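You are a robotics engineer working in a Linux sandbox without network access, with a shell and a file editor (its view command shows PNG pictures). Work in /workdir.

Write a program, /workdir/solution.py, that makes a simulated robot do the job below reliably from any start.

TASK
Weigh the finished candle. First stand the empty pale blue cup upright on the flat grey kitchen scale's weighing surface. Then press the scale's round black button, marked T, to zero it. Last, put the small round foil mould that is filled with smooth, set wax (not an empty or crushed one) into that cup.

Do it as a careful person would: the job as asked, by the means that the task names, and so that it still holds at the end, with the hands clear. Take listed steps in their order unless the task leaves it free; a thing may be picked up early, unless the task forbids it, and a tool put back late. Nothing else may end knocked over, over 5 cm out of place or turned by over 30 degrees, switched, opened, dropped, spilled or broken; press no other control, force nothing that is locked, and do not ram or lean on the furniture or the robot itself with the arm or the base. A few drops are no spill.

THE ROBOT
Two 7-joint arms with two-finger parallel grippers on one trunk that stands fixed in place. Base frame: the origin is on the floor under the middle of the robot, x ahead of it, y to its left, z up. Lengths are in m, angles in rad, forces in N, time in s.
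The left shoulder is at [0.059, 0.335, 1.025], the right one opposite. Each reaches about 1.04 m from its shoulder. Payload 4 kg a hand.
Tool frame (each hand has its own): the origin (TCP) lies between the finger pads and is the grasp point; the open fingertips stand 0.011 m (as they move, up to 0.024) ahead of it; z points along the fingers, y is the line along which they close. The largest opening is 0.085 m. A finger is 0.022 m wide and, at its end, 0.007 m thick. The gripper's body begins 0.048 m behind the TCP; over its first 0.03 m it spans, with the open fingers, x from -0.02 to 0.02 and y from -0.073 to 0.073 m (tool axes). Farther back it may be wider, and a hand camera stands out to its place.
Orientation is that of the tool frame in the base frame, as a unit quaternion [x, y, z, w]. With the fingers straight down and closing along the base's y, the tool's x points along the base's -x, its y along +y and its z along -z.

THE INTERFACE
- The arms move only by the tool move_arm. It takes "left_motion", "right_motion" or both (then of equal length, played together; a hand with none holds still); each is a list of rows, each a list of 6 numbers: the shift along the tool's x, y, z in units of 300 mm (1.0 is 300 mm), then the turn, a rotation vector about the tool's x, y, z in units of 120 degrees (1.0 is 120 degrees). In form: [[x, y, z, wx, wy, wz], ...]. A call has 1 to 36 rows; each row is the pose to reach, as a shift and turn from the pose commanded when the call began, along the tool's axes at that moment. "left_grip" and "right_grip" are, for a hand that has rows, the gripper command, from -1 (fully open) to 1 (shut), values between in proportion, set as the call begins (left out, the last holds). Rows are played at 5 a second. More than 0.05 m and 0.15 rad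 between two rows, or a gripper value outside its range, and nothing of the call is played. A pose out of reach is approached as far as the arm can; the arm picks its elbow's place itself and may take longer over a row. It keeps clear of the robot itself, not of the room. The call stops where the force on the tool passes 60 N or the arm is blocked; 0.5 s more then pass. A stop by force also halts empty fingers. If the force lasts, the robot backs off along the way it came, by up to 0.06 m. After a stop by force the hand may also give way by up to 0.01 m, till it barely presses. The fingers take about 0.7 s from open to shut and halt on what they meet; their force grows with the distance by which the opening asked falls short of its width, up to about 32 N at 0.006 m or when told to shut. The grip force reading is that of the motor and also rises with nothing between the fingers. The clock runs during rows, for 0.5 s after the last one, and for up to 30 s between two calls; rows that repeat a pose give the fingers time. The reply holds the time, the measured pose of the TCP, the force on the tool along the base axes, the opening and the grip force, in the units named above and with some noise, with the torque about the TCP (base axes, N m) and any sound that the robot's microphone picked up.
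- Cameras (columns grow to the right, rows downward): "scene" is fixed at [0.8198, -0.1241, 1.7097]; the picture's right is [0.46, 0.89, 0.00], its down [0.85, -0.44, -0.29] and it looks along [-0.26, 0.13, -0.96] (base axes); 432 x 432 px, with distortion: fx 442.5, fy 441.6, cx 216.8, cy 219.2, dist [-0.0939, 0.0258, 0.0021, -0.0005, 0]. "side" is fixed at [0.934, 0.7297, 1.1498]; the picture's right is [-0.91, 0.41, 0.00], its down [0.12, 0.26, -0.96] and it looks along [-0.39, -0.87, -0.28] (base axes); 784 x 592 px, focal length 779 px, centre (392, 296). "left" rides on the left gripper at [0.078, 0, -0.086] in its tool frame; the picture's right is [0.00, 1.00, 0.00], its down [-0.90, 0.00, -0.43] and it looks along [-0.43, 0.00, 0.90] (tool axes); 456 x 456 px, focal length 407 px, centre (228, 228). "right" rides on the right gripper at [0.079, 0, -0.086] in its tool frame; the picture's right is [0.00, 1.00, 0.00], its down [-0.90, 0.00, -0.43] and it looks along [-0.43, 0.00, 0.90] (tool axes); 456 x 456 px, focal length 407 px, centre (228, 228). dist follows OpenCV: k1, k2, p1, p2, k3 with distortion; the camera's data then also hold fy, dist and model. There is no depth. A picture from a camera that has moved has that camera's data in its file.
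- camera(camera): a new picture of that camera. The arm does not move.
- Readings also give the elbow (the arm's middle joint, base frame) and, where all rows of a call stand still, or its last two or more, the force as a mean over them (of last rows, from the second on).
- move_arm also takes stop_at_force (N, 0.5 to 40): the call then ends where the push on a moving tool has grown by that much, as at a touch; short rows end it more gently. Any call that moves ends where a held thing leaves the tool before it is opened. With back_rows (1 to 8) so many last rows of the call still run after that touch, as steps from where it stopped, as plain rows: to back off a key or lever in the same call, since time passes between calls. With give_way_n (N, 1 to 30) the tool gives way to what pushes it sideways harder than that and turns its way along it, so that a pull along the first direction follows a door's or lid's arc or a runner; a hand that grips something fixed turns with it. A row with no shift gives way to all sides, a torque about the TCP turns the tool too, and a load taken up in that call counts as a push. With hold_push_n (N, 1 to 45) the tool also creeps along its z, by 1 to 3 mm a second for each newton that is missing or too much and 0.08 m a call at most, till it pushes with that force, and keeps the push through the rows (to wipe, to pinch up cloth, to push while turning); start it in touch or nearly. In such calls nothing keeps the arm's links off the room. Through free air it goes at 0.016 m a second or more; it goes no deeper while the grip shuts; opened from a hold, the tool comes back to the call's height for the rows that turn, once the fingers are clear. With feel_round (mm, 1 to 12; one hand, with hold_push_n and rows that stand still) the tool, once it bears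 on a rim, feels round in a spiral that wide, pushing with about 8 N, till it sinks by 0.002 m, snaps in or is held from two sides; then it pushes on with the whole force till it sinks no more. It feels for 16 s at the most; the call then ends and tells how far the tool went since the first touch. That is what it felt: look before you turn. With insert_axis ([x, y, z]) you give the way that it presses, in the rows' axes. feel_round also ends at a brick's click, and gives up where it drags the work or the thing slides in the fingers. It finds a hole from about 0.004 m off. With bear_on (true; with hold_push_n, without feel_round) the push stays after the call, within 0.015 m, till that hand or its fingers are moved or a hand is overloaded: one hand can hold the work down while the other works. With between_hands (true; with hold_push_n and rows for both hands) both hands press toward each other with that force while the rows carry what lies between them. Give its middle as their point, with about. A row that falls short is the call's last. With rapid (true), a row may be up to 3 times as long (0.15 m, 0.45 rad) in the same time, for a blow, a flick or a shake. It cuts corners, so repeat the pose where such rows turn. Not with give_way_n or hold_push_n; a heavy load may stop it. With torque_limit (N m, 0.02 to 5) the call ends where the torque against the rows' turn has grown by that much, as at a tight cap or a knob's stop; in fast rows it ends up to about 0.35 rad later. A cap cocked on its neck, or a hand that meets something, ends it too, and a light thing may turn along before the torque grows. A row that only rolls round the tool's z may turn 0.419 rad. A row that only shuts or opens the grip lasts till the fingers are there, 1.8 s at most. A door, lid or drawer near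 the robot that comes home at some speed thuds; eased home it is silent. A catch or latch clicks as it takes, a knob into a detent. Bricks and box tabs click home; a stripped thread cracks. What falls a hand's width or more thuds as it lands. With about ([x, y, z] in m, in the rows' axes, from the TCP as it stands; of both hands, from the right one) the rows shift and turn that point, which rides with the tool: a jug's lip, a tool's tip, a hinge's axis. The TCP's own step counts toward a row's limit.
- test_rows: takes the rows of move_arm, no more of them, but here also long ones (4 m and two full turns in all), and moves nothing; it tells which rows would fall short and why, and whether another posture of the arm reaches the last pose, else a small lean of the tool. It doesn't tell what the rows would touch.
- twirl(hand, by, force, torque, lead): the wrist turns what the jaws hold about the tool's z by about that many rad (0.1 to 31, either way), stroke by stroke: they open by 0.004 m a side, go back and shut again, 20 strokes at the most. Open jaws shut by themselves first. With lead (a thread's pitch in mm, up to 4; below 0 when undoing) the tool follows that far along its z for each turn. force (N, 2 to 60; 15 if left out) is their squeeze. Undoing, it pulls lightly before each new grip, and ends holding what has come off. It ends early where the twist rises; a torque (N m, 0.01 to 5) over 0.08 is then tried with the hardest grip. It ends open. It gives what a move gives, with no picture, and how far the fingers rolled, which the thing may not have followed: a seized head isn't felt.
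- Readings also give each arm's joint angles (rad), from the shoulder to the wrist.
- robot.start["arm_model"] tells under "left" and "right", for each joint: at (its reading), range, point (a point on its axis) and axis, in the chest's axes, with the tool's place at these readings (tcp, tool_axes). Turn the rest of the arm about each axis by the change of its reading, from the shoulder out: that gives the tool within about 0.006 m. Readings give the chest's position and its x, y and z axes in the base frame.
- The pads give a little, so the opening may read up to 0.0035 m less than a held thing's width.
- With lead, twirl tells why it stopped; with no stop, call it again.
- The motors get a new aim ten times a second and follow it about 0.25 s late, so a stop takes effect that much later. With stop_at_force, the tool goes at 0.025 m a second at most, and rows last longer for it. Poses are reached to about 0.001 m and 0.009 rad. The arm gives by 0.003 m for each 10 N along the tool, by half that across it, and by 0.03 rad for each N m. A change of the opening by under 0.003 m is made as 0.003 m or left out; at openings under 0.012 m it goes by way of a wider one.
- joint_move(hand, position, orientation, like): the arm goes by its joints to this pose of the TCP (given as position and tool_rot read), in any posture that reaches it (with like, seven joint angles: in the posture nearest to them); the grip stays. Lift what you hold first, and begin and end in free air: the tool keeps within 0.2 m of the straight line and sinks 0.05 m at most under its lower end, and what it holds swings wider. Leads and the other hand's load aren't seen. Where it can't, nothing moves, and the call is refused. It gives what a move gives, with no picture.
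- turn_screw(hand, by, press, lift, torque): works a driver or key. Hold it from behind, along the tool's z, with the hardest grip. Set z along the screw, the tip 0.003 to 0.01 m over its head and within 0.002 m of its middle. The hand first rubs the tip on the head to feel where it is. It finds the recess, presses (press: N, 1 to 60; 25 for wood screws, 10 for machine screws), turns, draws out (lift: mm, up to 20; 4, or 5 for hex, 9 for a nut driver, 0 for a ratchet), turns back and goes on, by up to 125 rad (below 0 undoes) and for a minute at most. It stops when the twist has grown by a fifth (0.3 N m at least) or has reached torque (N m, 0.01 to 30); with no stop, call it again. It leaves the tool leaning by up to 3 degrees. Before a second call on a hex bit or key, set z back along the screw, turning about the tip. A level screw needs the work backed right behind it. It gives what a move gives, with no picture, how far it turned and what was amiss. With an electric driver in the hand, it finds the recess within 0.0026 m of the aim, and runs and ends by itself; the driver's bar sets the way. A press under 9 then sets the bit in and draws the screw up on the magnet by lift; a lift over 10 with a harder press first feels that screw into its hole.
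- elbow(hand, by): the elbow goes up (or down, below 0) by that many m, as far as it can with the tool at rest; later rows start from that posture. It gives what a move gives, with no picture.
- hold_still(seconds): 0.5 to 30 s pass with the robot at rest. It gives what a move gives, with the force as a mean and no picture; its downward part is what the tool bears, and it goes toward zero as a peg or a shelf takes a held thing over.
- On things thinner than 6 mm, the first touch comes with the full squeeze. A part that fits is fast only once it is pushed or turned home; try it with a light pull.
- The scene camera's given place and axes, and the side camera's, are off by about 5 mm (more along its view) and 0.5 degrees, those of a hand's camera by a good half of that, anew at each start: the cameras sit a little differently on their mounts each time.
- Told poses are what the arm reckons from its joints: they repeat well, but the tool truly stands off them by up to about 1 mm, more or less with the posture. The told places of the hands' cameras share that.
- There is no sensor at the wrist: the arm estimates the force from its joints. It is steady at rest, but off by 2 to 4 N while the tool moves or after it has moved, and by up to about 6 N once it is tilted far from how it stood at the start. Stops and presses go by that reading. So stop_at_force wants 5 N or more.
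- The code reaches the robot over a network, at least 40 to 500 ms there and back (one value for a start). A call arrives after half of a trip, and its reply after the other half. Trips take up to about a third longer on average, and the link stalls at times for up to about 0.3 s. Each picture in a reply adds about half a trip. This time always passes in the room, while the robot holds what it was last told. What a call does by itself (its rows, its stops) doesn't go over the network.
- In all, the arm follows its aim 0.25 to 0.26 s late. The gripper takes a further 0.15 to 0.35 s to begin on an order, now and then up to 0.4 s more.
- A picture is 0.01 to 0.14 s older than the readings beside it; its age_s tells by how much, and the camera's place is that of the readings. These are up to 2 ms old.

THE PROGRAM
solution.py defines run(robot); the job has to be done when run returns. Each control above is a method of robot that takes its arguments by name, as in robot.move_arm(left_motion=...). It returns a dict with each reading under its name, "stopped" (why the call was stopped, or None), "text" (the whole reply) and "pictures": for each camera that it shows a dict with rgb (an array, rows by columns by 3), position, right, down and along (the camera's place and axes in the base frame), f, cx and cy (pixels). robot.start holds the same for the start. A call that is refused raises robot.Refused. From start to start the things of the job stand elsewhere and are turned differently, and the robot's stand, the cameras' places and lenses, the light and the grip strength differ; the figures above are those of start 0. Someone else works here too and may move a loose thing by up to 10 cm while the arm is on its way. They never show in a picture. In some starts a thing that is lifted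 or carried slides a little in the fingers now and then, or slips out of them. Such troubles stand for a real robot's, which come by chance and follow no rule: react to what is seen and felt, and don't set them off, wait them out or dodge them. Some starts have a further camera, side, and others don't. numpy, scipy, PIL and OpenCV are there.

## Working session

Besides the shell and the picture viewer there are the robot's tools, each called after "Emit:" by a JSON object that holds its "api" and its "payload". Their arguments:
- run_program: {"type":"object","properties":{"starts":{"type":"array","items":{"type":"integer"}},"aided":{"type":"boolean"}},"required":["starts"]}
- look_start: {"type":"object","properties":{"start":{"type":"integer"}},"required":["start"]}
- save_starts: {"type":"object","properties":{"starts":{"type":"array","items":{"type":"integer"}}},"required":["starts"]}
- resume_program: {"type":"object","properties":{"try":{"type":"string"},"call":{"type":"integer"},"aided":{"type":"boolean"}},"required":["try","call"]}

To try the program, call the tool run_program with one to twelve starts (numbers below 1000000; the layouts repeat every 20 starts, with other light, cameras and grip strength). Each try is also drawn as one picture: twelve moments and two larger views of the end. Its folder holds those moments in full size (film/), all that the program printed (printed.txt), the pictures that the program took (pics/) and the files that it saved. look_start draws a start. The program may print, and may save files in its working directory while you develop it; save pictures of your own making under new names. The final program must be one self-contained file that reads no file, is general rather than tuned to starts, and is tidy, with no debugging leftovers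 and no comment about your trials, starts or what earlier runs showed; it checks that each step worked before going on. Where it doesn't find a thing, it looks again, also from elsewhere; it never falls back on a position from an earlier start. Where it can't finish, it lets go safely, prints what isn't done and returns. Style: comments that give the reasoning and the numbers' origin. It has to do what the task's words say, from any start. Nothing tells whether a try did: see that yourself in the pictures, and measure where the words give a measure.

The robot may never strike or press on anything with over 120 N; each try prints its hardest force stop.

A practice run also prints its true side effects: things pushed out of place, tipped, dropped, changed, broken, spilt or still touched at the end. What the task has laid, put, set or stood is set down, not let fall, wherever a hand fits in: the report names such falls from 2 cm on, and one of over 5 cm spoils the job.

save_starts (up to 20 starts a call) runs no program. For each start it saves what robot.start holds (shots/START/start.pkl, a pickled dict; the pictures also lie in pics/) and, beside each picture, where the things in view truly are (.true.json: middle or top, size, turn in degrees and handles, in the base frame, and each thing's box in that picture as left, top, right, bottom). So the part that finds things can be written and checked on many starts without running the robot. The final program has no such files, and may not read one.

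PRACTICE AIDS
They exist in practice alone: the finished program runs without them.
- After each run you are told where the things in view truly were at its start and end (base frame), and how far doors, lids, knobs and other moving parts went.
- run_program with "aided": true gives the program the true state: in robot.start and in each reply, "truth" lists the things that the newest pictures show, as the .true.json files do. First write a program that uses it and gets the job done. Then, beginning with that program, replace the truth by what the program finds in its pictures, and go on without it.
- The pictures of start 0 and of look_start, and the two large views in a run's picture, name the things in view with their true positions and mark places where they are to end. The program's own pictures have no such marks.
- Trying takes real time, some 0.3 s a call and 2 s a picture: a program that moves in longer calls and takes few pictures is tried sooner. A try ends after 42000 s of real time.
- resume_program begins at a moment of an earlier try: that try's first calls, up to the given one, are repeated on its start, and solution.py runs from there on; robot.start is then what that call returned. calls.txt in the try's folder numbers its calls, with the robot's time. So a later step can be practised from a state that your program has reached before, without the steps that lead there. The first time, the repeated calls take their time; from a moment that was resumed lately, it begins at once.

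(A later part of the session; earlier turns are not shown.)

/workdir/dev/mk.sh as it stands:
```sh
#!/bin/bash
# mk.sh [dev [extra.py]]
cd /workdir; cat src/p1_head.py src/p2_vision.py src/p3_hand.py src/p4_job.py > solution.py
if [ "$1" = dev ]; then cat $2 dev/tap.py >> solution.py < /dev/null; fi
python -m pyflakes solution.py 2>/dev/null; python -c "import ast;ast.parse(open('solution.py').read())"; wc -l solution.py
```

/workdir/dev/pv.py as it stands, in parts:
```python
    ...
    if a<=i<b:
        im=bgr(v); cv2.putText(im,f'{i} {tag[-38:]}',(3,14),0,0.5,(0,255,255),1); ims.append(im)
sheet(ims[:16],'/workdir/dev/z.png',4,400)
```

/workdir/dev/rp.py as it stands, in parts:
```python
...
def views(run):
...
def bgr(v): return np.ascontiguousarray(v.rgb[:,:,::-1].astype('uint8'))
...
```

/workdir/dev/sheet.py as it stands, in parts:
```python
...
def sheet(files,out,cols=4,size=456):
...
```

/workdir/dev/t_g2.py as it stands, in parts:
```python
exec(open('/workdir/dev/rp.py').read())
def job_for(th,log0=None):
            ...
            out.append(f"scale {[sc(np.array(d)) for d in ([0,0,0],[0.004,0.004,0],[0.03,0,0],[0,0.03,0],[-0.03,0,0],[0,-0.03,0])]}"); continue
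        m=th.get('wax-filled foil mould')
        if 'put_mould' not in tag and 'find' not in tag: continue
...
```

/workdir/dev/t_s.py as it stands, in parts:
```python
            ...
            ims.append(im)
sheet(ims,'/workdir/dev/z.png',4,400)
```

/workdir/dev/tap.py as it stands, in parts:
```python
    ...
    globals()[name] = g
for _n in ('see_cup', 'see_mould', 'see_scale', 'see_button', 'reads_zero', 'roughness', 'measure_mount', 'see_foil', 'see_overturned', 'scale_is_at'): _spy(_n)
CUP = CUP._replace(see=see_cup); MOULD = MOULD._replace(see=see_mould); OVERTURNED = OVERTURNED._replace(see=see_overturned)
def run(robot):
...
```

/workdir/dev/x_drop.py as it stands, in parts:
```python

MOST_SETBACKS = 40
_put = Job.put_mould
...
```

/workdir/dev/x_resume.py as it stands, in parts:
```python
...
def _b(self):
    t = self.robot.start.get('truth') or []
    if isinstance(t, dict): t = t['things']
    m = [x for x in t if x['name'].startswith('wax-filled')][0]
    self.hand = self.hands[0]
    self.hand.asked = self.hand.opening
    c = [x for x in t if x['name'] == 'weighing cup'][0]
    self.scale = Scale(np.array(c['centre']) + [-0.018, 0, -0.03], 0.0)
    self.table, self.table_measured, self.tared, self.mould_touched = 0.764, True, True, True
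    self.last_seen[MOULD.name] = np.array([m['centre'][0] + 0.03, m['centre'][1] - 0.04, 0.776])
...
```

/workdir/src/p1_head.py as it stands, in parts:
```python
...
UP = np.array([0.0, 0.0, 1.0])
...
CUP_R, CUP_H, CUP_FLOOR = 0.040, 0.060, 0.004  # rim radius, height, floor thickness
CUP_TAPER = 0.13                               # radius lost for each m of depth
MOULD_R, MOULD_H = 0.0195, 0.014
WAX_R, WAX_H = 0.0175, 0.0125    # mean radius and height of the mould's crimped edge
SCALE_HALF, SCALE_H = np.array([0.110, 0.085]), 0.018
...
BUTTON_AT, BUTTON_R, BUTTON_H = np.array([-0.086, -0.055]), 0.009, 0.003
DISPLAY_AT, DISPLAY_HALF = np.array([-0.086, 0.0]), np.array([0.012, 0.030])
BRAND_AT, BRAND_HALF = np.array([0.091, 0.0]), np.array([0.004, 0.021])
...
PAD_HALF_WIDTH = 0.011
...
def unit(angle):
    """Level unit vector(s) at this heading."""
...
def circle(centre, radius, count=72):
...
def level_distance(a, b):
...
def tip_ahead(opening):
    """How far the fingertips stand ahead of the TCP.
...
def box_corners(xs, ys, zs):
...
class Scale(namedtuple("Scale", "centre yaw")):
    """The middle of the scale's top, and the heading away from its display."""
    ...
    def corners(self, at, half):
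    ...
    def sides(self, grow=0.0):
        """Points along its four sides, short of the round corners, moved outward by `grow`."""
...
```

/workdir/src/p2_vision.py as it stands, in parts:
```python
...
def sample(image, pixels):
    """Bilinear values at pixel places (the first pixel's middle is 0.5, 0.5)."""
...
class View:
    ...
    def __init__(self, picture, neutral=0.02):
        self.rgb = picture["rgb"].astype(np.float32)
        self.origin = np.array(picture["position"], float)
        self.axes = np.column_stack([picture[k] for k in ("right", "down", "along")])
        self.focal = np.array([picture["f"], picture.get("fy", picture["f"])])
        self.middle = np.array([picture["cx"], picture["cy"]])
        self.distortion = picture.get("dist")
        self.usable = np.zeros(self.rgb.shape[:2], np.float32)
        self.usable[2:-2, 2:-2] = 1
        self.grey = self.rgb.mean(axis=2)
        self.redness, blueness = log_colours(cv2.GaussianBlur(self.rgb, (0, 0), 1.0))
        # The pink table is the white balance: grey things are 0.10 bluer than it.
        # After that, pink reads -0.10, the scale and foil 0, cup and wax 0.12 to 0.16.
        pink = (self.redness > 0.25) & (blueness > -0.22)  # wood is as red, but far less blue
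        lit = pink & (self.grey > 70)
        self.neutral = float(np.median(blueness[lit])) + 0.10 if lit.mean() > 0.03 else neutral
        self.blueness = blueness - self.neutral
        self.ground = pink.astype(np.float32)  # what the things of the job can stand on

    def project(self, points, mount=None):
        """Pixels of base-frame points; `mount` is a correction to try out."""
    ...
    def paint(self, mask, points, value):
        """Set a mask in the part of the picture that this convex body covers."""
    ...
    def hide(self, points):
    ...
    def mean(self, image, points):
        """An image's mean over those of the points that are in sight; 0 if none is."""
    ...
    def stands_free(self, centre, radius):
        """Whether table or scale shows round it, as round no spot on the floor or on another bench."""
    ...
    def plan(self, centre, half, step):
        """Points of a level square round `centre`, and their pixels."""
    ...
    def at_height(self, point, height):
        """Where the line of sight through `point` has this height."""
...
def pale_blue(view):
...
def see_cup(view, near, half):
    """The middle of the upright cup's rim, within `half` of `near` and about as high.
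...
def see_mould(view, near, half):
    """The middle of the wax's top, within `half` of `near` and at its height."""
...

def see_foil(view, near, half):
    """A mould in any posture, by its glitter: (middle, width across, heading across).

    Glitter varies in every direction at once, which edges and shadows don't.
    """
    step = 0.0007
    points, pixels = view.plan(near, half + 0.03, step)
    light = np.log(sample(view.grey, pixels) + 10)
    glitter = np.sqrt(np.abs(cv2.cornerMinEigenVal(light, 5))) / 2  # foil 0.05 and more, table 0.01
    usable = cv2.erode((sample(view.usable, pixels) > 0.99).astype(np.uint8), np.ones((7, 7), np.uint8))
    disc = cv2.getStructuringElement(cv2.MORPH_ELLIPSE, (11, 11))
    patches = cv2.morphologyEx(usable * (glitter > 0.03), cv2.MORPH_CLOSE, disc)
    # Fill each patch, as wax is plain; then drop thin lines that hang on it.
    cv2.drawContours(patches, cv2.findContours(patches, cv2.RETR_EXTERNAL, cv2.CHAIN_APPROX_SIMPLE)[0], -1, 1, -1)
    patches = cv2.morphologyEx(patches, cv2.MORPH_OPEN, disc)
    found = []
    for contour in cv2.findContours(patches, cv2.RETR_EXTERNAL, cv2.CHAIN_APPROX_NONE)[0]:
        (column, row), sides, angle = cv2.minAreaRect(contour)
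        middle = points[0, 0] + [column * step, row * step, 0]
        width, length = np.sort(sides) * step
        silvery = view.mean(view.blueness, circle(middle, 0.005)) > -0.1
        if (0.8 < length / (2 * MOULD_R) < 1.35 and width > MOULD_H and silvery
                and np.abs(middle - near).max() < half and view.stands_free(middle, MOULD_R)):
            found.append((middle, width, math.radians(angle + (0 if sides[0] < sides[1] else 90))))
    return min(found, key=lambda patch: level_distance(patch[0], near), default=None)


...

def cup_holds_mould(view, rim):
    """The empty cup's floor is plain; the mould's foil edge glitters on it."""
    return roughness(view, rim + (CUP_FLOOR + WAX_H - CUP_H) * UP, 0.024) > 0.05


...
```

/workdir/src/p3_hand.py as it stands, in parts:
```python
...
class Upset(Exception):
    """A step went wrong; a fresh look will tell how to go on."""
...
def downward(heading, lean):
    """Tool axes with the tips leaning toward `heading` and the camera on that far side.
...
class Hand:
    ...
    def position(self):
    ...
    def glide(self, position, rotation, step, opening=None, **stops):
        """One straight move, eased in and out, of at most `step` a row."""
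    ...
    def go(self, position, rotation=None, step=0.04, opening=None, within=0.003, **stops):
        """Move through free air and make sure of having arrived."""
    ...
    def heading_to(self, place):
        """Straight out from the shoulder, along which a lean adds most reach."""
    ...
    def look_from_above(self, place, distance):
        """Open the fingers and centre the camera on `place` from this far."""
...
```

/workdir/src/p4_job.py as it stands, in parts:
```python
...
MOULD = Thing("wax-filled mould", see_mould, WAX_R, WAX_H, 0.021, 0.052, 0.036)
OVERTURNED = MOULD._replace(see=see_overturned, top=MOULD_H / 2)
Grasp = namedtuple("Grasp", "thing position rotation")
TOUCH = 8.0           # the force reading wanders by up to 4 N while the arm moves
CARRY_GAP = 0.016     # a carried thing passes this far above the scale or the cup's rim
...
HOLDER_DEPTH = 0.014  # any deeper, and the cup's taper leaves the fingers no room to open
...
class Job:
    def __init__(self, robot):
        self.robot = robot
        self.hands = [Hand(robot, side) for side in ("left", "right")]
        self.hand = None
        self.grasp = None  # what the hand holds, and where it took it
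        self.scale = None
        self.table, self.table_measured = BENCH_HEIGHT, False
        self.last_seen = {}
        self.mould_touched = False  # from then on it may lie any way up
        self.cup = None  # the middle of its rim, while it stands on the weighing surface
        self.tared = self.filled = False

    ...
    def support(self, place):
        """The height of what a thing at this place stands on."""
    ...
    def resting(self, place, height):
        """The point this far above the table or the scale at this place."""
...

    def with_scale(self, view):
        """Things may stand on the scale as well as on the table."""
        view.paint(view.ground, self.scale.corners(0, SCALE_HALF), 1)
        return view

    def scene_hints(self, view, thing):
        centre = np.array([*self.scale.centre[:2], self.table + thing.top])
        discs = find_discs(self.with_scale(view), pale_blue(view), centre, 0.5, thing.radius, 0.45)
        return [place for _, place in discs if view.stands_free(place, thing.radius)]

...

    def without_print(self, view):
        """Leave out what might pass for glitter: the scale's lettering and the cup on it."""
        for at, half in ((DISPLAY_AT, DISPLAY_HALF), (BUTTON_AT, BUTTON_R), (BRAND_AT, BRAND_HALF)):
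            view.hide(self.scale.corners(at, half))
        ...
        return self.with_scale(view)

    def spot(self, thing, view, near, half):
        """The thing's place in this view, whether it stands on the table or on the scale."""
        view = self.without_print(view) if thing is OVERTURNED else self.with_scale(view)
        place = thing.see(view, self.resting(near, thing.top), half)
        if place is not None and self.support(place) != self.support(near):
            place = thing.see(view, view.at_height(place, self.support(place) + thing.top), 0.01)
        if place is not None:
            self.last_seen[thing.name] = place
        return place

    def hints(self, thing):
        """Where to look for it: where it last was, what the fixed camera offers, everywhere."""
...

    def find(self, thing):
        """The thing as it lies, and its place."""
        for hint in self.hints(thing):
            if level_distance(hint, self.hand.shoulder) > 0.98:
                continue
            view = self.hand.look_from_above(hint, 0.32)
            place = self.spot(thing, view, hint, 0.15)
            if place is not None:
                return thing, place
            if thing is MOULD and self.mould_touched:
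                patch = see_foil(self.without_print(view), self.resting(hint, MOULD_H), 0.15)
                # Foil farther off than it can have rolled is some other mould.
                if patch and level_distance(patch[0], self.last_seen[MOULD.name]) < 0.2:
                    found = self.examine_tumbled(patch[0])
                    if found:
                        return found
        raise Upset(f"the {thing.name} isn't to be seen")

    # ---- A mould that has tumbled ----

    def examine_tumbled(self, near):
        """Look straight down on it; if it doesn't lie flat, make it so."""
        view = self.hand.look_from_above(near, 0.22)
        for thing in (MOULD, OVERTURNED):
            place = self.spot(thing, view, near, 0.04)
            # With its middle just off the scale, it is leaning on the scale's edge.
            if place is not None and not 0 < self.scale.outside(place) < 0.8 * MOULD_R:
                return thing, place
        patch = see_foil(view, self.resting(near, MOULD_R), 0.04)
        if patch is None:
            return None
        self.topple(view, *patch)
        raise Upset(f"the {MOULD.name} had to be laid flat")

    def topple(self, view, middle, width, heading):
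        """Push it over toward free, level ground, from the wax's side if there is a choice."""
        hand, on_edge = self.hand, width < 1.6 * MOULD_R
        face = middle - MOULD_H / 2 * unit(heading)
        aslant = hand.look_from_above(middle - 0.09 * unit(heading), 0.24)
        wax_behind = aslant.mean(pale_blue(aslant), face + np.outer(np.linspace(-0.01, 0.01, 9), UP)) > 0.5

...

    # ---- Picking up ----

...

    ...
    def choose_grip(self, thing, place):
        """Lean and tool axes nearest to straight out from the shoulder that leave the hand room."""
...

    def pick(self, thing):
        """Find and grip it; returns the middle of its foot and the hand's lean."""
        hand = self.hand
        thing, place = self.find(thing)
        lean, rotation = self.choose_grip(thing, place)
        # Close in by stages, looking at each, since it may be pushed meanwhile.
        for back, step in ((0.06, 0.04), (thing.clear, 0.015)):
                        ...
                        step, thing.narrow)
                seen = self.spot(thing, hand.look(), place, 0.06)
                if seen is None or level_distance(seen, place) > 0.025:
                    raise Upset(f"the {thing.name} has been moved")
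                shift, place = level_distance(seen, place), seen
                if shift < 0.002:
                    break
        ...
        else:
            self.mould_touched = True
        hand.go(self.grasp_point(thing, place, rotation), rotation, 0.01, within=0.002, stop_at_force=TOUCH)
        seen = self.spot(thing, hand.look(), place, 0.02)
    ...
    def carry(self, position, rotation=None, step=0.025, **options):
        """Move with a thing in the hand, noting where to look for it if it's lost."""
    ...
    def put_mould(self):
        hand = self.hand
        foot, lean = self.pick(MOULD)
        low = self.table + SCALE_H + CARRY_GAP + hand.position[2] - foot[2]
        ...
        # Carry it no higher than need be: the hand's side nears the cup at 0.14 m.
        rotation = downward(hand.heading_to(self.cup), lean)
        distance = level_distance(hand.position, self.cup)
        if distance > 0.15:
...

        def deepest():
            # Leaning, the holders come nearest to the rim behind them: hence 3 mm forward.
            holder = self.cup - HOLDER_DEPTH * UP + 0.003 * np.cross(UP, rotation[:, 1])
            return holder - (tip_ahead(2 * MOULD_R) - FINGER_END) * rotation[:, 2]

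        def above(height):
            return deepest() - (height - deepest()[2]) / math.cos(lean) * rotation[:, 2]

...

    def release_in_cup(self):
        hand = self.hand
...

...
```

```bash
cd /workdir && cat dev/t_g2.py; grep -n "DROP 2" -A 30 runs/018_start8/trace.txt | cut -c1-200 | head -40; python - <<'E'
exec(open('/workdir/dev/rp.py').read())
ims=[]
for run,idx in (('018_start8',None),('018_start5',(56,60,69,71))):
    n=0
    for i,tag,v,th,h in views(run):
        m=th.get('wax-filled foil mould')
        if idx is None:
            if m and m['tilt']==180 and m['centre'][2]>0.785 and n<4 and ('examine' in tag or 'inspect' in tag):
                n+=1; im=bgr(v); cv2.putText(im,f'{i} {tag[-38:]}',(3,14),0,0.5,(0,255,255),1); ims.append(im)
            if n==4: break
        elif i in idx:
            im=bgr(v); cv2.putText(im,f'{i} {tag[-38:]}',(3,14),0,0.5,(0,255,255),1); ims.append(im)
sheet(ims,'/workdir/dev/z.png',4,456)
E
```

```text
exec(open('/workdir/dev/rp.py').read())
def job_for(th,log0=None):
    j=Job.__new__(Job); j.table=0.764; j.last_seen={}; return j
for run in sys.argv[1:]:
    run=os.path.basename(run.rstrip('/')); j=job_for(None); out=[]
    for i,tag,v,th,h in views(run):
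        if 'kitchen scale' in th: j.scale=Scale(np.array(th['kitchen scale']['centre'])+0.009*UP,0.0)
        elif 'kitchen scale pan' in th and not hasattr(j,'scale'): continue
        if 'weighing cup' in th: j.cup=np.array(th['weighing cup']['centre'])+0.03*UP
        if not hasattr(j,'scale') or not hasattr(j,'cup'): continue
        if tag=='stand_cup/look':
            v.hide(circle(j.cup,CUP_R+0.003)); 
            sc=lambda d:round(v.mean(v.ground,Scale(j.scale.centre+d,0.).sides(0.01))-v.mean(v.ground,Scale(j.scale.centre+d,0.).sides(-0.01)),2)
            out.append(f"scale {[sc(np.array(d)) for d in ([0,0,0],[0.004,0.004,0],[0.03,0,0],[0,0.03,0],[-0.03,0,0],[0,-0.03,0])]}"); continue
        m=th.get('wax-filled foil mould')
        if 'put_mould' not in tag and 'find' not in tag: continue
        centre=v.at_height(v.origin+v.axes[:,2],0.776)
        if 'find' in tag: near,half=centre,0.15
        elif m and 'pick' in tag: near,half=np.array(m['centre']),0.06
        else: continue
        a=j.spot(MOULD,v,near,half)
        p=see_foil(j.without_print(v),j.resting(near,m['centre'][2]-j.support(m['centre']) if m else 0.014),half)
        e=lambda q:None if q is None else ((q-m['centre'])[:2]*1000).round(0).astype(int).tolist() if m and level_distance(q,m['centre'])<0.03 else f'FALSE{q.round(3)}'
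        vis=m is not None and v.mean(v.usable,circle(np.array(m['centre']),0.02))>0 and sample(v.usable,v.project(circle(np.array(m['centre']),0.02))[None]).mean()>0.95 and np.abs(np.array(m['centre'])-near)[:2].max()<half
        if a is not None or p or vis: out.append(f"{i} {'F' if 'find' in tag else 'P'} t{m and m['tilt']} wax{e(a)} foil{p and (e(p[0]),round(p[1]*1000),round(math.degrees(p[2])%180))}")
        if i>135: break
    print(run,*out,sep='\n    ')
122:DROP 2 (array([-95.,  20.]), 0.789, 180)
123-Looking again: dropped on purpose.
124- 71 t112.6 let_go l n5 p[0.6145, 0.0004, 0.8926] F[-0.3, -0.3, -1.0] w0.0551 0.2   
125- 72 t115.0 inspect/views_of_scale/look_from_above/go l n9 p[0.6993, 0.0126, 1.0379] F[1.0, -1.1, -3.6] w0.0851 0.2 ask 0.0850  
126- 73 inspect/views_of_scale/look_from_above/look camera {'camera': 'left'} ('weighing', [0.768, 0.0, 0.812], 0) ('wax-fill', [0.654, 0.019, 0.789], 180)
127-       see_button None
128-       see_button [ 0.6629 -0.0555  0.7816]
129-       see_scale (array([ 0.749 , -0.0011,  0.7786]), np.float64(6.282))
130-       see_cup [ 0.7675 -0.0011  0.8408]
131-       roughness 0.0151
132-       reads_zero None
133- 74 t117.1 _p/pick/find/look_from_above/go l n7 p[0.6024, 0.0192, 0.9782] F[0.6, 0.2, -1.7] w0.0851 0.0 ask 0.0850  
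134- 75 _p/pick/find/look_from_above/look camera {'camera': 'left'} ('weighing', [0.768, 0.0, 0.812], 0) ('wax-fill', [0.654, 0.019, 0.789], 180)
135-       see_mould None
136-       see_foil None
137- 76 t122.2 _p/pick/find/hints/park/go l n22 p[0.3514, 0.455, 1.105] F[0.0, -0.1, 0.1] w0.0851 0.0   
138- 77 _p/pick/find/hints/scene camera {'camera': 'scene'} ('weighing', [0.768, 0.0, 0.812], 0) ('wax-fill', [0.654, 0.019, 0.789], 180)
139- 78 t126.5 _p/pick/find/look_from_above/go l n18 p[0.549, 0.1137, 0.9822] F[0.2, 0.3, -1.9] w0.0851 0.1 ask 0.0850  
140- 79 _p/pick/find/look_from_above/look camera {'camera': 'left'} ('weighing', [0.768, 0.0, 0.812], 0) ('wax-fill', [0.654, 0.019, 0.789], 180)
141-       see_mould None
142-       see_foil None
143- 80 t129.2 _p/pick/find/look_from_above/go l n10 p[0.5551, -0.0797, 0.9848] F[-0.1, -0.5, -0.3] w0.0851 0.0 ask 0.0850  
144- 81 _p/pick/find/look_from_above/look camera {'camera': 'left'} ('weighing', [0.768, 0.0, 0.812], 0) ('wax-fill', [0.654, 0.019, 0.789], 180)
145-       see_mould None
146-       see_foil (array([0.64975378, 0.03045258, 0.77623249]), np.float64(0.02400748405456543), 2.3688520288003008)
147- 82 t131.7 _p/pick/find/examine_tumbled/look_from_above/go l n9 p[0.6205, 0.0458, 0.8843] F[-0.3, -2.3, -2.2] w0.0851 0.0 ask 0.0850  
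148- 83 _p/pick/find/examine_tumbled/look_from_above/look camera {'camera': 'left'} ('weighing', [0.768, 0.0, 0.812], 0) ('wax-fill', [0.654, 0.019, 0.789], 180)
149-       see_mould None
150-       see_foil None
151-       see_overturned None
152-       see_foil None
```

View /workdir/dev/z.png

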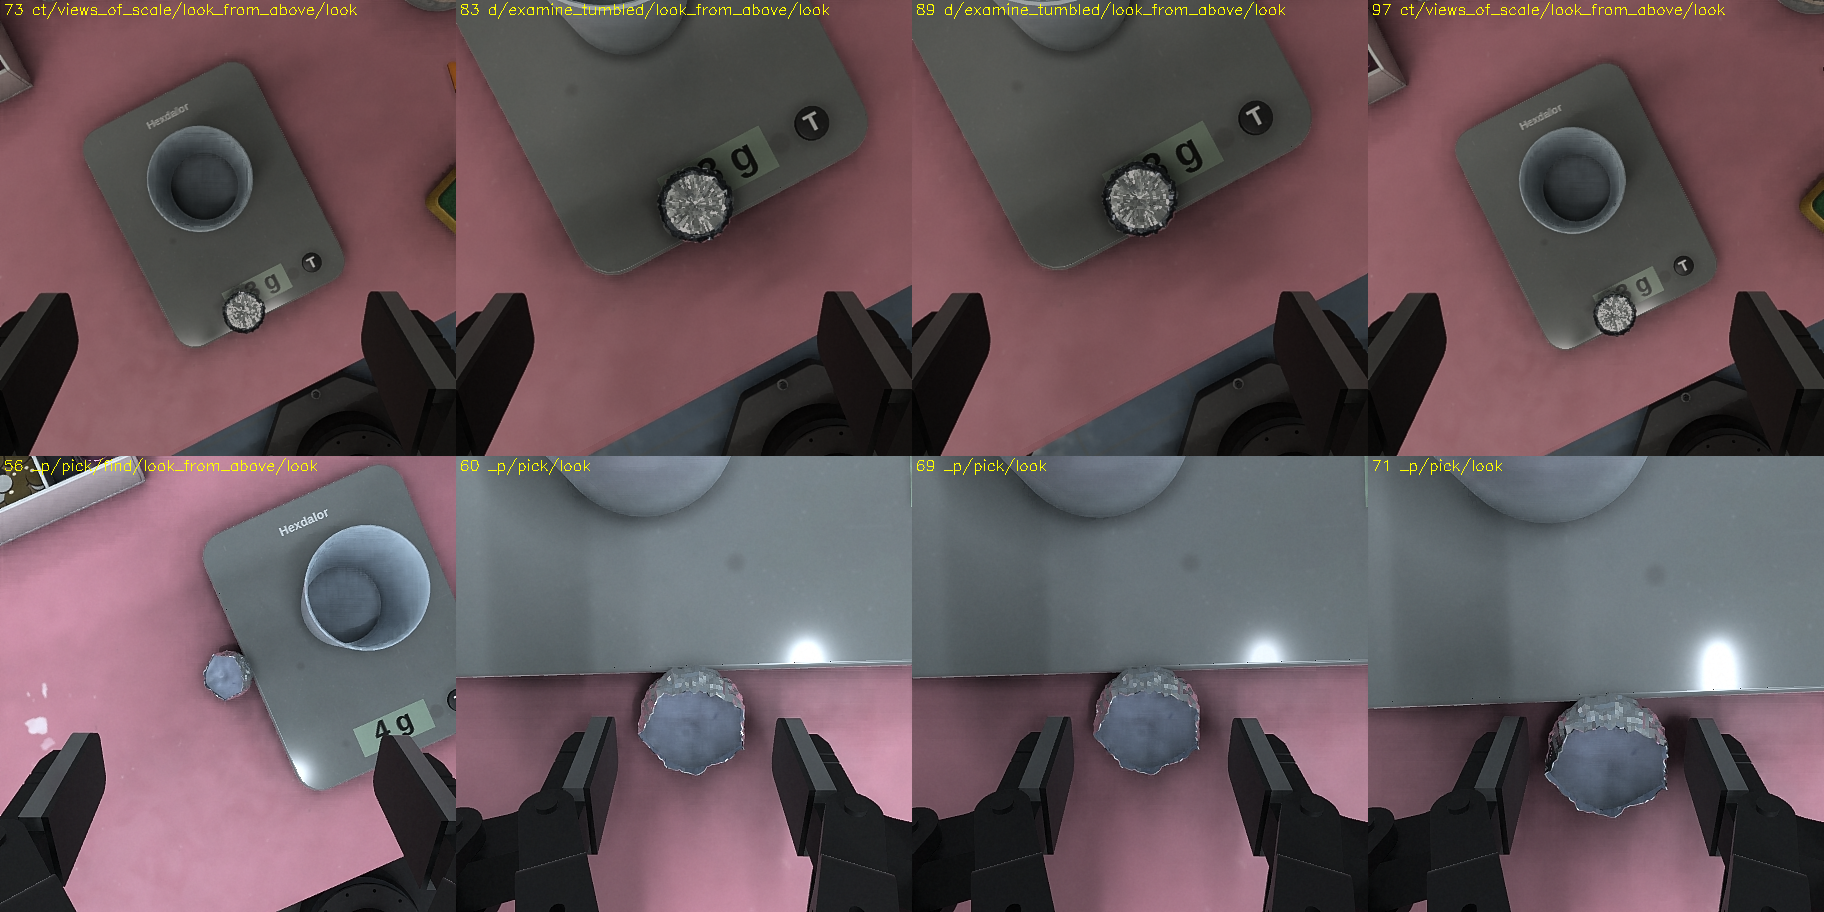

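```bash
cd /workdir && cp -r src src_v2 && python - <<'E'
import re
p='/workdir/src/p2_vision.py'; s=open(p).read()
a=s.index('def see_foil'); b=s.index('def cup_holds_mould')
s=s[:a]+'''def see_tumbled(view, near, half):
    """A mould in any posture, by its wax and its foil's glitter: (middle, width across, heading across).

    Glitter varies in every direction at once, which edges and shadows don't.
    """
    step = 0.0007
    points, pixels = view.plan(near, half + 0.03, step)

    def disc(width):
        return cv2.getStructuringElement(cv2.MORPH_ELLIPSE, (int(width / step) | 1,) * 2)

    light = np.log(sample(view.grey, pixels) + 10)
    glitter = np.sqrt(np.abs(cv2.cornerMinEigenVal(light, 5))) / 2  # foil 0.05 and more, table 0.01
    usable = cv2.erode((sample(view.usable, pixels) > 0.99).astype(np.uint8), disc(0.005))
    patches = usable * ((glitter > 0.03) | (sample(pale_blue(view), pixels) > 0.9))
    patches = cv2.morphologyEx(patches, cv2.MORPH_CLOSE, disc(0.008))
    cv2.drawContours(patches, cv2.findContours(patches, cv2.RETR_EXTERNAL, cv2.CHAIN_APPROX_SIMPLE)[0], -1, 1, -1)
    # Drop thin lines. Lettering glitters too, but is under 26 mm tall.
    patches = (cv2.morphologyEx(patches * (sample(view.lettering, pixels) < 0.01), cv2.MORPH_OPEN, disc(0.008))
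               | cv2.morphologyEx(patches, cv2.MORPH_OPEN, disc(0.026)))
    found = []
    for contour in cv2.findContours(patches, cv2.RETR_EXTERNAL, cv2.CHAIN_APPROX_NONE)[0]:
        (column, row), sides, angle = cv2.minAreaRect(contour)
        middle = points[0, 0] + [column * step, row * step, 0]
        width, length = np.sort(sides) * step
        silvery = view.mean(view.blueness, circle(middle, 0.005)) > -0.1
        if (0.8 < length / (2 * MOULD_R) < 1.35 and width > MOULD_H and silvery
                and np.abs(middle - near).max() < half and view.stands_free(middle, MOULD_R)):
            found.append((middle, width, math.radians(angle + (0 if sides[0] < sides[1] else 90))))
    return min(found, key=lambda patch: level_distance(patch[0], near), default=None)


def see_lying(view, near, half):
    """The middle of a mould that lies on either face; on its edge it looks half as wide."""
    patch = see_tumbled(view, near, half)
    return patch[0] if patch and patch[1] > 1.5 * MOULD_R else None


'''+s[b:]
s=s.replace('''        self.ground = pink.astype(np.float32)  # what the things of the job can stand on
''','''        self.ground = pink.astype(np.float32)  # what the things of the job can stand on
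        self.lettering = np.zeros_like(self.ground)
''')
open(p,'w').write(s)

p='/workdir/src/p4_job.py'; s=open(p).read()
s=s.replace("OVERTURNED = MOULD._replace(see=see_overturned, top=MOULD_H / 2)","TUMBLED = MOULD._replace(see=see_lying, top=0.01)  # either way up, its outline lies about that high")
a=s.index('    def with_scale'); b=s.index('    def scene_hints')
s=s[:a]+'''    def marked(self, view):
        """Mark in a view what is known: the scale, its lettering and the cup on it."""
        view.paint(view.ground, self.scale.corners(0, SCALE_HALF), 1)
        for at, half in ((DISPLAY_AT, DISPLAY_HALF), (BUTTON_AT, BUTTON_R), (BRAND_AT, BRAND_HALF)):
            view.paint(view.lettering, self.scale.corners(at, half), 1)
        if self.cup is not None:
            view.hide(np.vstack([circle(self.cup - depth * UP, CUP_R - CUP_TAPER * depth) for depth in (0, CUP_H)]))
        return view

'''+s[b:]
s=s.replace("self.with_scale(view), pale_blue","self.marked(view), pale_blue")
a=s.index('    def without_print'); b=s.index('    def spot(')
s=s[:a]+s[b:]
s=s.replace('''        view = self.without_print(view) if thing is OVERTURNED else self.with_scale(view)
        place = thing.see(view, self.resting''','''        place = thing.see(self.marked(view), self.resting''')
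open(p,'w').write(s)
E
cat > dev/t_g3.py <<'E'
exec(open('/workdir/dev/rp.py').read())
import collections
from multiprocessing import Pool
def one(run):
    run=os.path.basename(run.rstrip('/')); j=Job.__new__(Job); j.table=0.764; j.last_seen={}; out=[]; seen=set(); m=None
    for i,tag,v,th,h in views(run):
        if 'kitchen scale' in th: j.scale=Scale(np.array(th['kitchen scale']['centre'])+0.009*UP,0.0)
        if 'weighing cup' in th: j.cup=np.array(th['weighing cup']['centre'])+0.03*UP
        if not hasattr(j,'scale') or not hasattr(j,'cup') or j.cup[2]<0.84: continue
        if 'put_mould' not in tag and '_p' not in tag: continue
        if not ('find' in tag or 'pick' in tag): continue
        if 'topple' in tag: continue
        if not th: continue
        m=th.get('wax-filled foil mould')
        key=(tuple(h.position.round(2)),m and tuple(m['centre']))
        if key in seen: continue
        seen.add(key)
        centre=v.at_height(v.origin+v.axes[:,2],0.776)
        if 'examine' in tag: near,half,kind=centre,0.04,'E'
        elif 'find' in tag: near,half,kind=centre,0.15,'F'
        elif m: near,half,kind=np.array(m['centre']),0.06,'P'
        else: continue
        j.marked(v)
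        p=see_tumbled(v,j.resting(near,(j.support(m['centre'])-j.support(near) if m else 0)+0.01),half)
        vis=m is not None and sample(v.usable,v.project(circle(np.array(m['centre']),0.02))[None]).mean()>0.95 and np.abs(np.array(m['centre'])-near)[:2].max()<half
        if p and (m is None or level_distance(p[0],m['centre'])>0.03): out.append((run,i,kind,'FALSE',p[0].round(3),round(p[1]*1000)))
        elif p: out.append((run,i,kind,m['tilt'],round(level_distance(p[0],m['centre'])*1000,1),round(p[1]*1000)))
        elif vis: out.append((run,i,kind,m['tilt'],None,None))
    return out
if __name__=='__main__':
    res=sum(Pool(4).map(one,sys.argv[1:]),[])
    g=collections.defaultdict(list)
    for r in res:
        if r[3]=='FALSE': print(r); continue
        g[(r[2],r[3])].append(r)
    for k in sorted(g):
        ok=[r for r in g[k] if r[4] is not None]
        print(k,len(ok),'/',len(g[k]),'err',ok and np.percentile([r[4] for r in ok],[50,90,100]),'w',ok and np.percentile([r[5] for r in ok],[0,50,100]),[(r[0],r[1]) for r in g[k] if r[4] is None][:8],'worst',ok and max(ok,key=lambda r:r[4])[:2])
E
nproc; time python dev/t_g3.py runs/009* runs/01[0-8]*
```

```text
2multiprocessing.pool.RemoteTraceback: 
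"""
Traceback (most recent call last):
  File "/workdir/dev/t_g3.py", line 6, in one
    for i,tag,v,th,h in views(run):
                        ~~~~~^^^^^
  File "<string>", line 12, in views
FileNotFoundError: [Errno 2] No such file or directory: '/workdir/runs/011_start0/log.pkl'
"""

The above exception was the direct cause of the following exception:

Traceback (most recent call last):
  File "/workdir/dev/t_g3.py", line 31, in <module>
    res=sum(Pool(4).map(one,sys.argv[1:]),[])
            ~~~~~~~~~~~^^^^^^^^^^^^^^^^^^
FileNotFoundError: [Errno 2] No such file or directory: '/workdir/runs/011_start0/log.pkl'

real	0m12.024s
user	0m18.590s
sys	0m1.650s
```

```bash
cd /workdir && R=$(ls -d runs/009*/log.pkl runs/01[0-8]*/log.pkl | xargs -n1 dirname); time python dev/t_g3.py $R
```

```text
('E', 86) 8 / 8 err [1.4  2.07 2.7 ] w [21. 22. 23.] [] worst ('018_start2', 97)
('E', 180) 14 / 14 err [2.25 3.47 3.6 ] w [39. 40. 42.] [] worst ('018_start8', 245)
('F', 0) 42 / 43 err [2.   3.39 6.2 ] w [34. 39. 41.] [('012_start12', 41)] worst ('018_start7', 73)
('F', 31) 3 / 3 err [2.8  4.16 4.5 ] w [41. 41. 43.] [] worst ('018_start5', 65)
('F', 86) 24 / 24 err [2.35 3.68 5.6 ] w [20.  23.5 36. ] [] worst ('010_start0', 82)
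('F', 180) 17 / 17 err [3.   5.84 6.6 ] w [37. 40. 41.] [] worst ('018_start8', 87)
('P', 0) 98 / 103 err [1.5 2.8 5.3] w [39. 40. 42.] [('009_start10', 50), ('009_start10', 55), ('009_start8', 45), ('012_start12', 43), ('018_start8', 45)] worst ('018_start7', 77)
('P', 31) 5 / 5 err [1.4  1.82 1.9 ] w [41. 41. 42.] [] worst ('018_start5', 148)
('P', 180) 15 / 15 err [1.1 1.5 2. ] w [39. 41. 43.] [] worst ('018_start5', 297)
real	0m11.577s
user	0m19.751s
sys	0m1.520s
```

```bash
cd /workdir && python - <<'E'
p='/workdir/src/p2_vision.py'; s=open(p).read()
a=s.index('def see_lying'); b=s.index('def cup_holds_mould')
s=s[:a]+'''def see_mould_anyhow(view, near, half):
    """Its middle, by the round wax if that shows, as this is the more exact."""
    place = see_mould(view, near, half)
    if place is None:
        patch = see_tumbled(view, near, half)
        place = patch and patch[0]
    return place


'''+s[b:]
open(p,'w').write(s)

p='/workdir/src/p4_job.py'; s=open(p).read()
s=s.replace("TUMBLED = MOULD._replace(see=see_lying, top=0.01)  # either way up, its outline lies about that high",
"TUMBLED = MOULD._replace(see=see_mould_anyhow, top=0.01)  # either way up, its outline is about that high")
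s=s.replace("""        self.mould_touched = False  # from then on it may lie any way up
""","""        self.mould = MOULD  # TUMBLED once a finger has been near it: it may then lie any way up
""")
a=s.index('    def spot('); b=s.index('    def hints(')
s=s[:a]+'''    def spot(self, thing, view, near, half):
        """The thing's place in this view, whether it stands on the table or on the scale."""
        place = thing.see(self.marked(view), self.resting(near, thing.top), half)
        if place is not None and self.support(place) != self.support(near):
            place = thing.see(view, view.at_height(place, self.support(place) + thing.top), 0.01)
        return place

'''+s[b:]
a=s.index('    def find('); b=s.index('    # ---- Picking up')
s=s[:a]+'''    def find(self, thing):
        for hint in self.hints(thing):
            if level_distance(hint, self.hand.shoulder) > 0.98:
                continue
            place = self.spot(thing, self.hand.look_from_above(hint, 0.32), hint, 0.15)
            # Foil farther off than the mould can have rolled is some other mould.
            if place is not None and (thing is not TUMBLED
                                      or level_distance(place, self.last_seen[thing.name]) < 0.25):
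                self.last_seen[thing.name] = place
                return place
        raise Upset(f"the {thing.name} isn't to be seen")

    # ---- A mould that has tumbled ----

    def see_that_it_lies(self, place):
        """Look straight down on it: lying, it is round; on its edge, half as wide."""
        view = self.marked(self.hand.look_from_above(place, 0.22))
        patch = see_tumbled(view, self.resting(place, MOULD_R), 0.04)
        if patch and patch[1] < 1.5 * MOULD_R:
            self.topple(view, patch[0], patch[2])
            raise Upset(f"the {MOULD.name} had to be laid flat")

    def topple(self, view, middle, heading):
        """Push it over toward free, level ground, from the wax's side if there is a choice."""
        hand = self.hand
        face = middle - MOULD_H / 2 * unit(heading)
        aslant = hand.look_from_above(middle - 0.09 * unit(heading), 0.24)
        wax_behind = aslant.mean(pale_blue(aslant), face + np.outer(np.linspace(-0.01, 0.01, 9), UP)) > 0.5

        def merit(way):
            bed = circle(middle + (MOULD_R + MOULD_H / 2) * way, MOULD_R)
            free = (self.support(bed) == self.support(middle)) & (level_distance(bed, self.cup) > CUP_R)
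            wax_up = (way @ unit(heading) > 0) == wax_behind
            room = level_distance(middle - 0.03 * way, self.cup) > CUP_R + 0.025
            return 2 * room + free.mean() + view.mean(view.ground, bed + 0.01 * way) + 0.1 * wax_up

        way = max((unit(heading), -unit(heading)), key=merit)
        # Push at three quarters of its height, which is above the scale too, and
        # with the leading corner of the shut fingertips, lest it spin.
        start = self.resting(middle, 1.5 * MOULD_R) - 0.03 * way
        _, rotation = self.choose_grip(MOULD, start + WAX_H * UP)
        tips = box_corners((-PAD_HALF_WIDTH, PAD_HALF_WIDTH), (-0.007, 0.007), (tip_ahead(0.0),)) @ rotation.T
        start -= [*max(tips, key=lambda corner: corner @ way)[:2], tips[:, 2].min()]
        hand.go(start - 0.06 * rotation[:, 2], rotation, opening=0.0)
        hand.go(start, rotation, 0.01, stop_at_force=TOUCH)
        self.last_seen[MOULD.name] = middle + MOULD_R * way
        hand.glide(start + 0.045 * way, rotation, 0.005, stop_at_force=TOUCH)

'''+s[b:]
s=s.replace('''    def pick(self, thing):
        """Find and grip it; returns the middle of its foot and the hand's lean."""
        hand = self.hand
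        thing, place = self.find(thing)
''','''    def pick(self, thing):
        """Find and grip it; returns the middle of its foot and the hand's lean."""
        hand, place = self.hand, self.find(thing)
        if thing is TUMBLED:
            self.see_that_it_lies(place)
''')
s=s.replace('''                seen = self.spot(thing, hand.look(), place, 0.06)
                if seen is None or level_distance(seen, place) > 0.025:
                    raise Upset(f"the {thing.name} has been moved")
                shift, place = level_distance(seen, place), seen
''','''                seen = self.spot(thing, hand.look(), place, 0.06)
                if seen is None or level_distance(seen, place) > 0.025:
                    raise Upset(f"the {thing.name} has been moved")
                shift, place = level_distance(seen, place), seen
''')
s=s.replace("            self.mould_touched = True\n","            self.mould = TUMBLED\n")
s=s.replace("foot, lean = self.pick(MOULD)","foot, lean = self.pick(self.mould)")
a=s.index('        def above(height):'); b=s.index('    def release_in_cup')
s=s[:a]+'''        def above(slant):
            along = (deepest() - self.cup) * [1, 1, 0] - slant * (high - deepest()[2]) * np.cross(UP, rotation[:, 1])
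            return np.array([*(self.cup + along)[:2], high])

XXX
'''+s[b:]
open('/tmp/p4_try.py','w').write(s)
s=s[:a]+'''        def above(short):
            return np.array([*deepest()[:2], high]) - short * ahead

        # From 2 cm short of the cup's middle, the hand hides least of its rim.
        for look in range(6):
            self.carry(above(0.02), rotation, within=0.002)
            rim = see_cup(hand.look(), self.cup, 0.02)
            if rim is None:
                raise Upset("the cup has been moved")
            shift, self.cup = level_distance(rim, self.cup), rim
            if shift < 0.002:
                break
        self.carry(above(0.0) - (CARRY_GAP - 0.004) * UP, rotation, 0.015)
        self.carry(deepest() + 0.008 * UP, rotation, 0.01, within=0.0007, stop_at_force=TOUCH)
        hand.glide(deepest(), rotation, 0.004, stop_at_force=TOUCH)
        self.release_in_cup()

'''+s[s.index('    def release_in_cup'):]
s=s.replace('''            holder = self.cup - HOLDER_DEPTH * UP + 0.003 * np.cross(UP, rotation[:, 1])
''','''            holder = self.cup - HOLDER_DEPTH * UP + 0.003 * ahead
''')
s=s.replace('''        rotation = downward(hand.heading_to(self.cup), lean)
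        distance =''','''        heading = hand.heading_to(self.cup)
        rotation, ahead = downward(heading, lean), unit(heading)
        distance =''')
open(p,'w').write(s)
E
sed -n '/def put_mould/,/def release_in_cup/p' src/p4_job.py; grep -n "cross(UP" src/p4_job.py; python - <<'E'
exec(open('/workdir/dev/rp.py').read())
r=downward(0.3,0.5); print(np.cross(UP,r[:,1]),unit(0.3))
E
```

```text
    def put_mould(self):
        hand = self.hand
        foot, lean = self.pick(self.mould)
        low = self.table + SCALE_H + CARRY_GAP + hand.position[2] - foot[2]
        high = low + CUP_H
        self.carry(hand.withdrawn(low), step=0.01)
        # Carry it no higher than need be: the hand's side nears the cup at 0.14 m.
        heading = hand.heading_to(self.cup)
        rotation, ahead = downward(heading, lean), unit(heading)
        distance = level_distance(hand.position, self.cup)
        if distance > 0.15:
            near = self.cup + (hand.position - self.cup) * 0.14 / distance
            self.carry(np.array([*near[:2], low]), rotation)
            self.carry(np.array([*near[:2], high]), step=0.02)
        else:
            self.carry(hand.withdrawn(high), step=0.02)

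        def deepest():
            # Leaning, the holders come nearest to the rim behind them: hence 3 mm forward.
            holder = self.cup - HOLDER_DEPTH * UP + 0.003 * ahead
            return holder - (tip_ahead(2 * MOULD_R) - FINGER_END) * rotation[:, 2]

        def above(short):
            return np.array([*deepest()[:2], high]) - short * ahead

        # From 2 cm short of the cup's middle, the hand hides least of its rim.
        for look in range(6):
            self.carry(above(0.02), rotation, within=0.002)
            rim = see_cup(hand.look(), self.cup, 0.02)
            if rim is None:
                raise Upset("the cup has been moved")
            shift, self.cup = level_distance(rim, self.cup), rim
            if shift < 0.002:
                break
        self.carry(above(0.0) - (CARRY_GAP - 0.004) * UP, rotation, 0.015)
        self.carry(deepest() + 0.008 * UP, rotation, 0.01, within=0.0007, stop_at_force=TOUCH)
        hand.glide(deepest(), rotation, 0.004, stop_at_force=TOUCH)
        self.release_in_cup()

    def release_in_cup(self):
190:        tips = place + (MOULD_TIP_H - thing.top) * UP + MOULD_BEHIND * np.cross(UP, rotation[:, 1])
[ 0.96  0.3  -0.  ] [0.96 0.3  0.  ]
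```

```bash
cd /workdir && python - <<'E'
p='/workdir/src/p4_job.py'; s=open(p).read()
a=s.index('        def above(short):'); b=s.index('        hand.glide(deepest(), rotation, 0.004')
s=s[:a]+'''        for _ in range(6):
            # From 2 cm short of the cup's middle, the hand hides least of its rim.
            self.carry(np.array([*deepest()[:2], high]) - 0.02 * ahead, rotation, within=0.002)
            rim = see_cup(hand.look(), self.cup, 0.02)
            if rim is None:
                raise Upset("the cup has been moved")
            shift, self.cup = level_distance(rim, self.cup), rim
            if shift < 0.002:
                break
        self.carry(deepest() + 0.008 * UP, rotation, 0.01, within=0.0007, stop_at_force=TOUCH)
'''+s[b:]
open(p,'w').write(s)
for p in ('dev/tap.py',):
    s=open(p).read()
    s=s.replace("'see_foil', 'see_overturned'","'see_tumbled'").replace("; OVERTURNED = OVERTURNED._replace(see=see_overturned)","")
    open(p,'w').write(s)
p='dev/x_drop.py'; s=open(p).read(); s=s.replace("self.pick(MOULD)","self.pick(self.mould)").replace("MOST_SETBACKS = 40","MOST_SETBACKS = 22"); open(p,'w').write(s)
p='dev/x_resume.py'; s=open(p).read(); s=s.replace("self.mould_touched = 0.764, True, True, True","self.mould = 0.764, True, True, TUMBLED"); open(p,'w').write(s)
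E
dev/mk.sh dev dev/x_drop.py
```

```text
1143 solution.py
```

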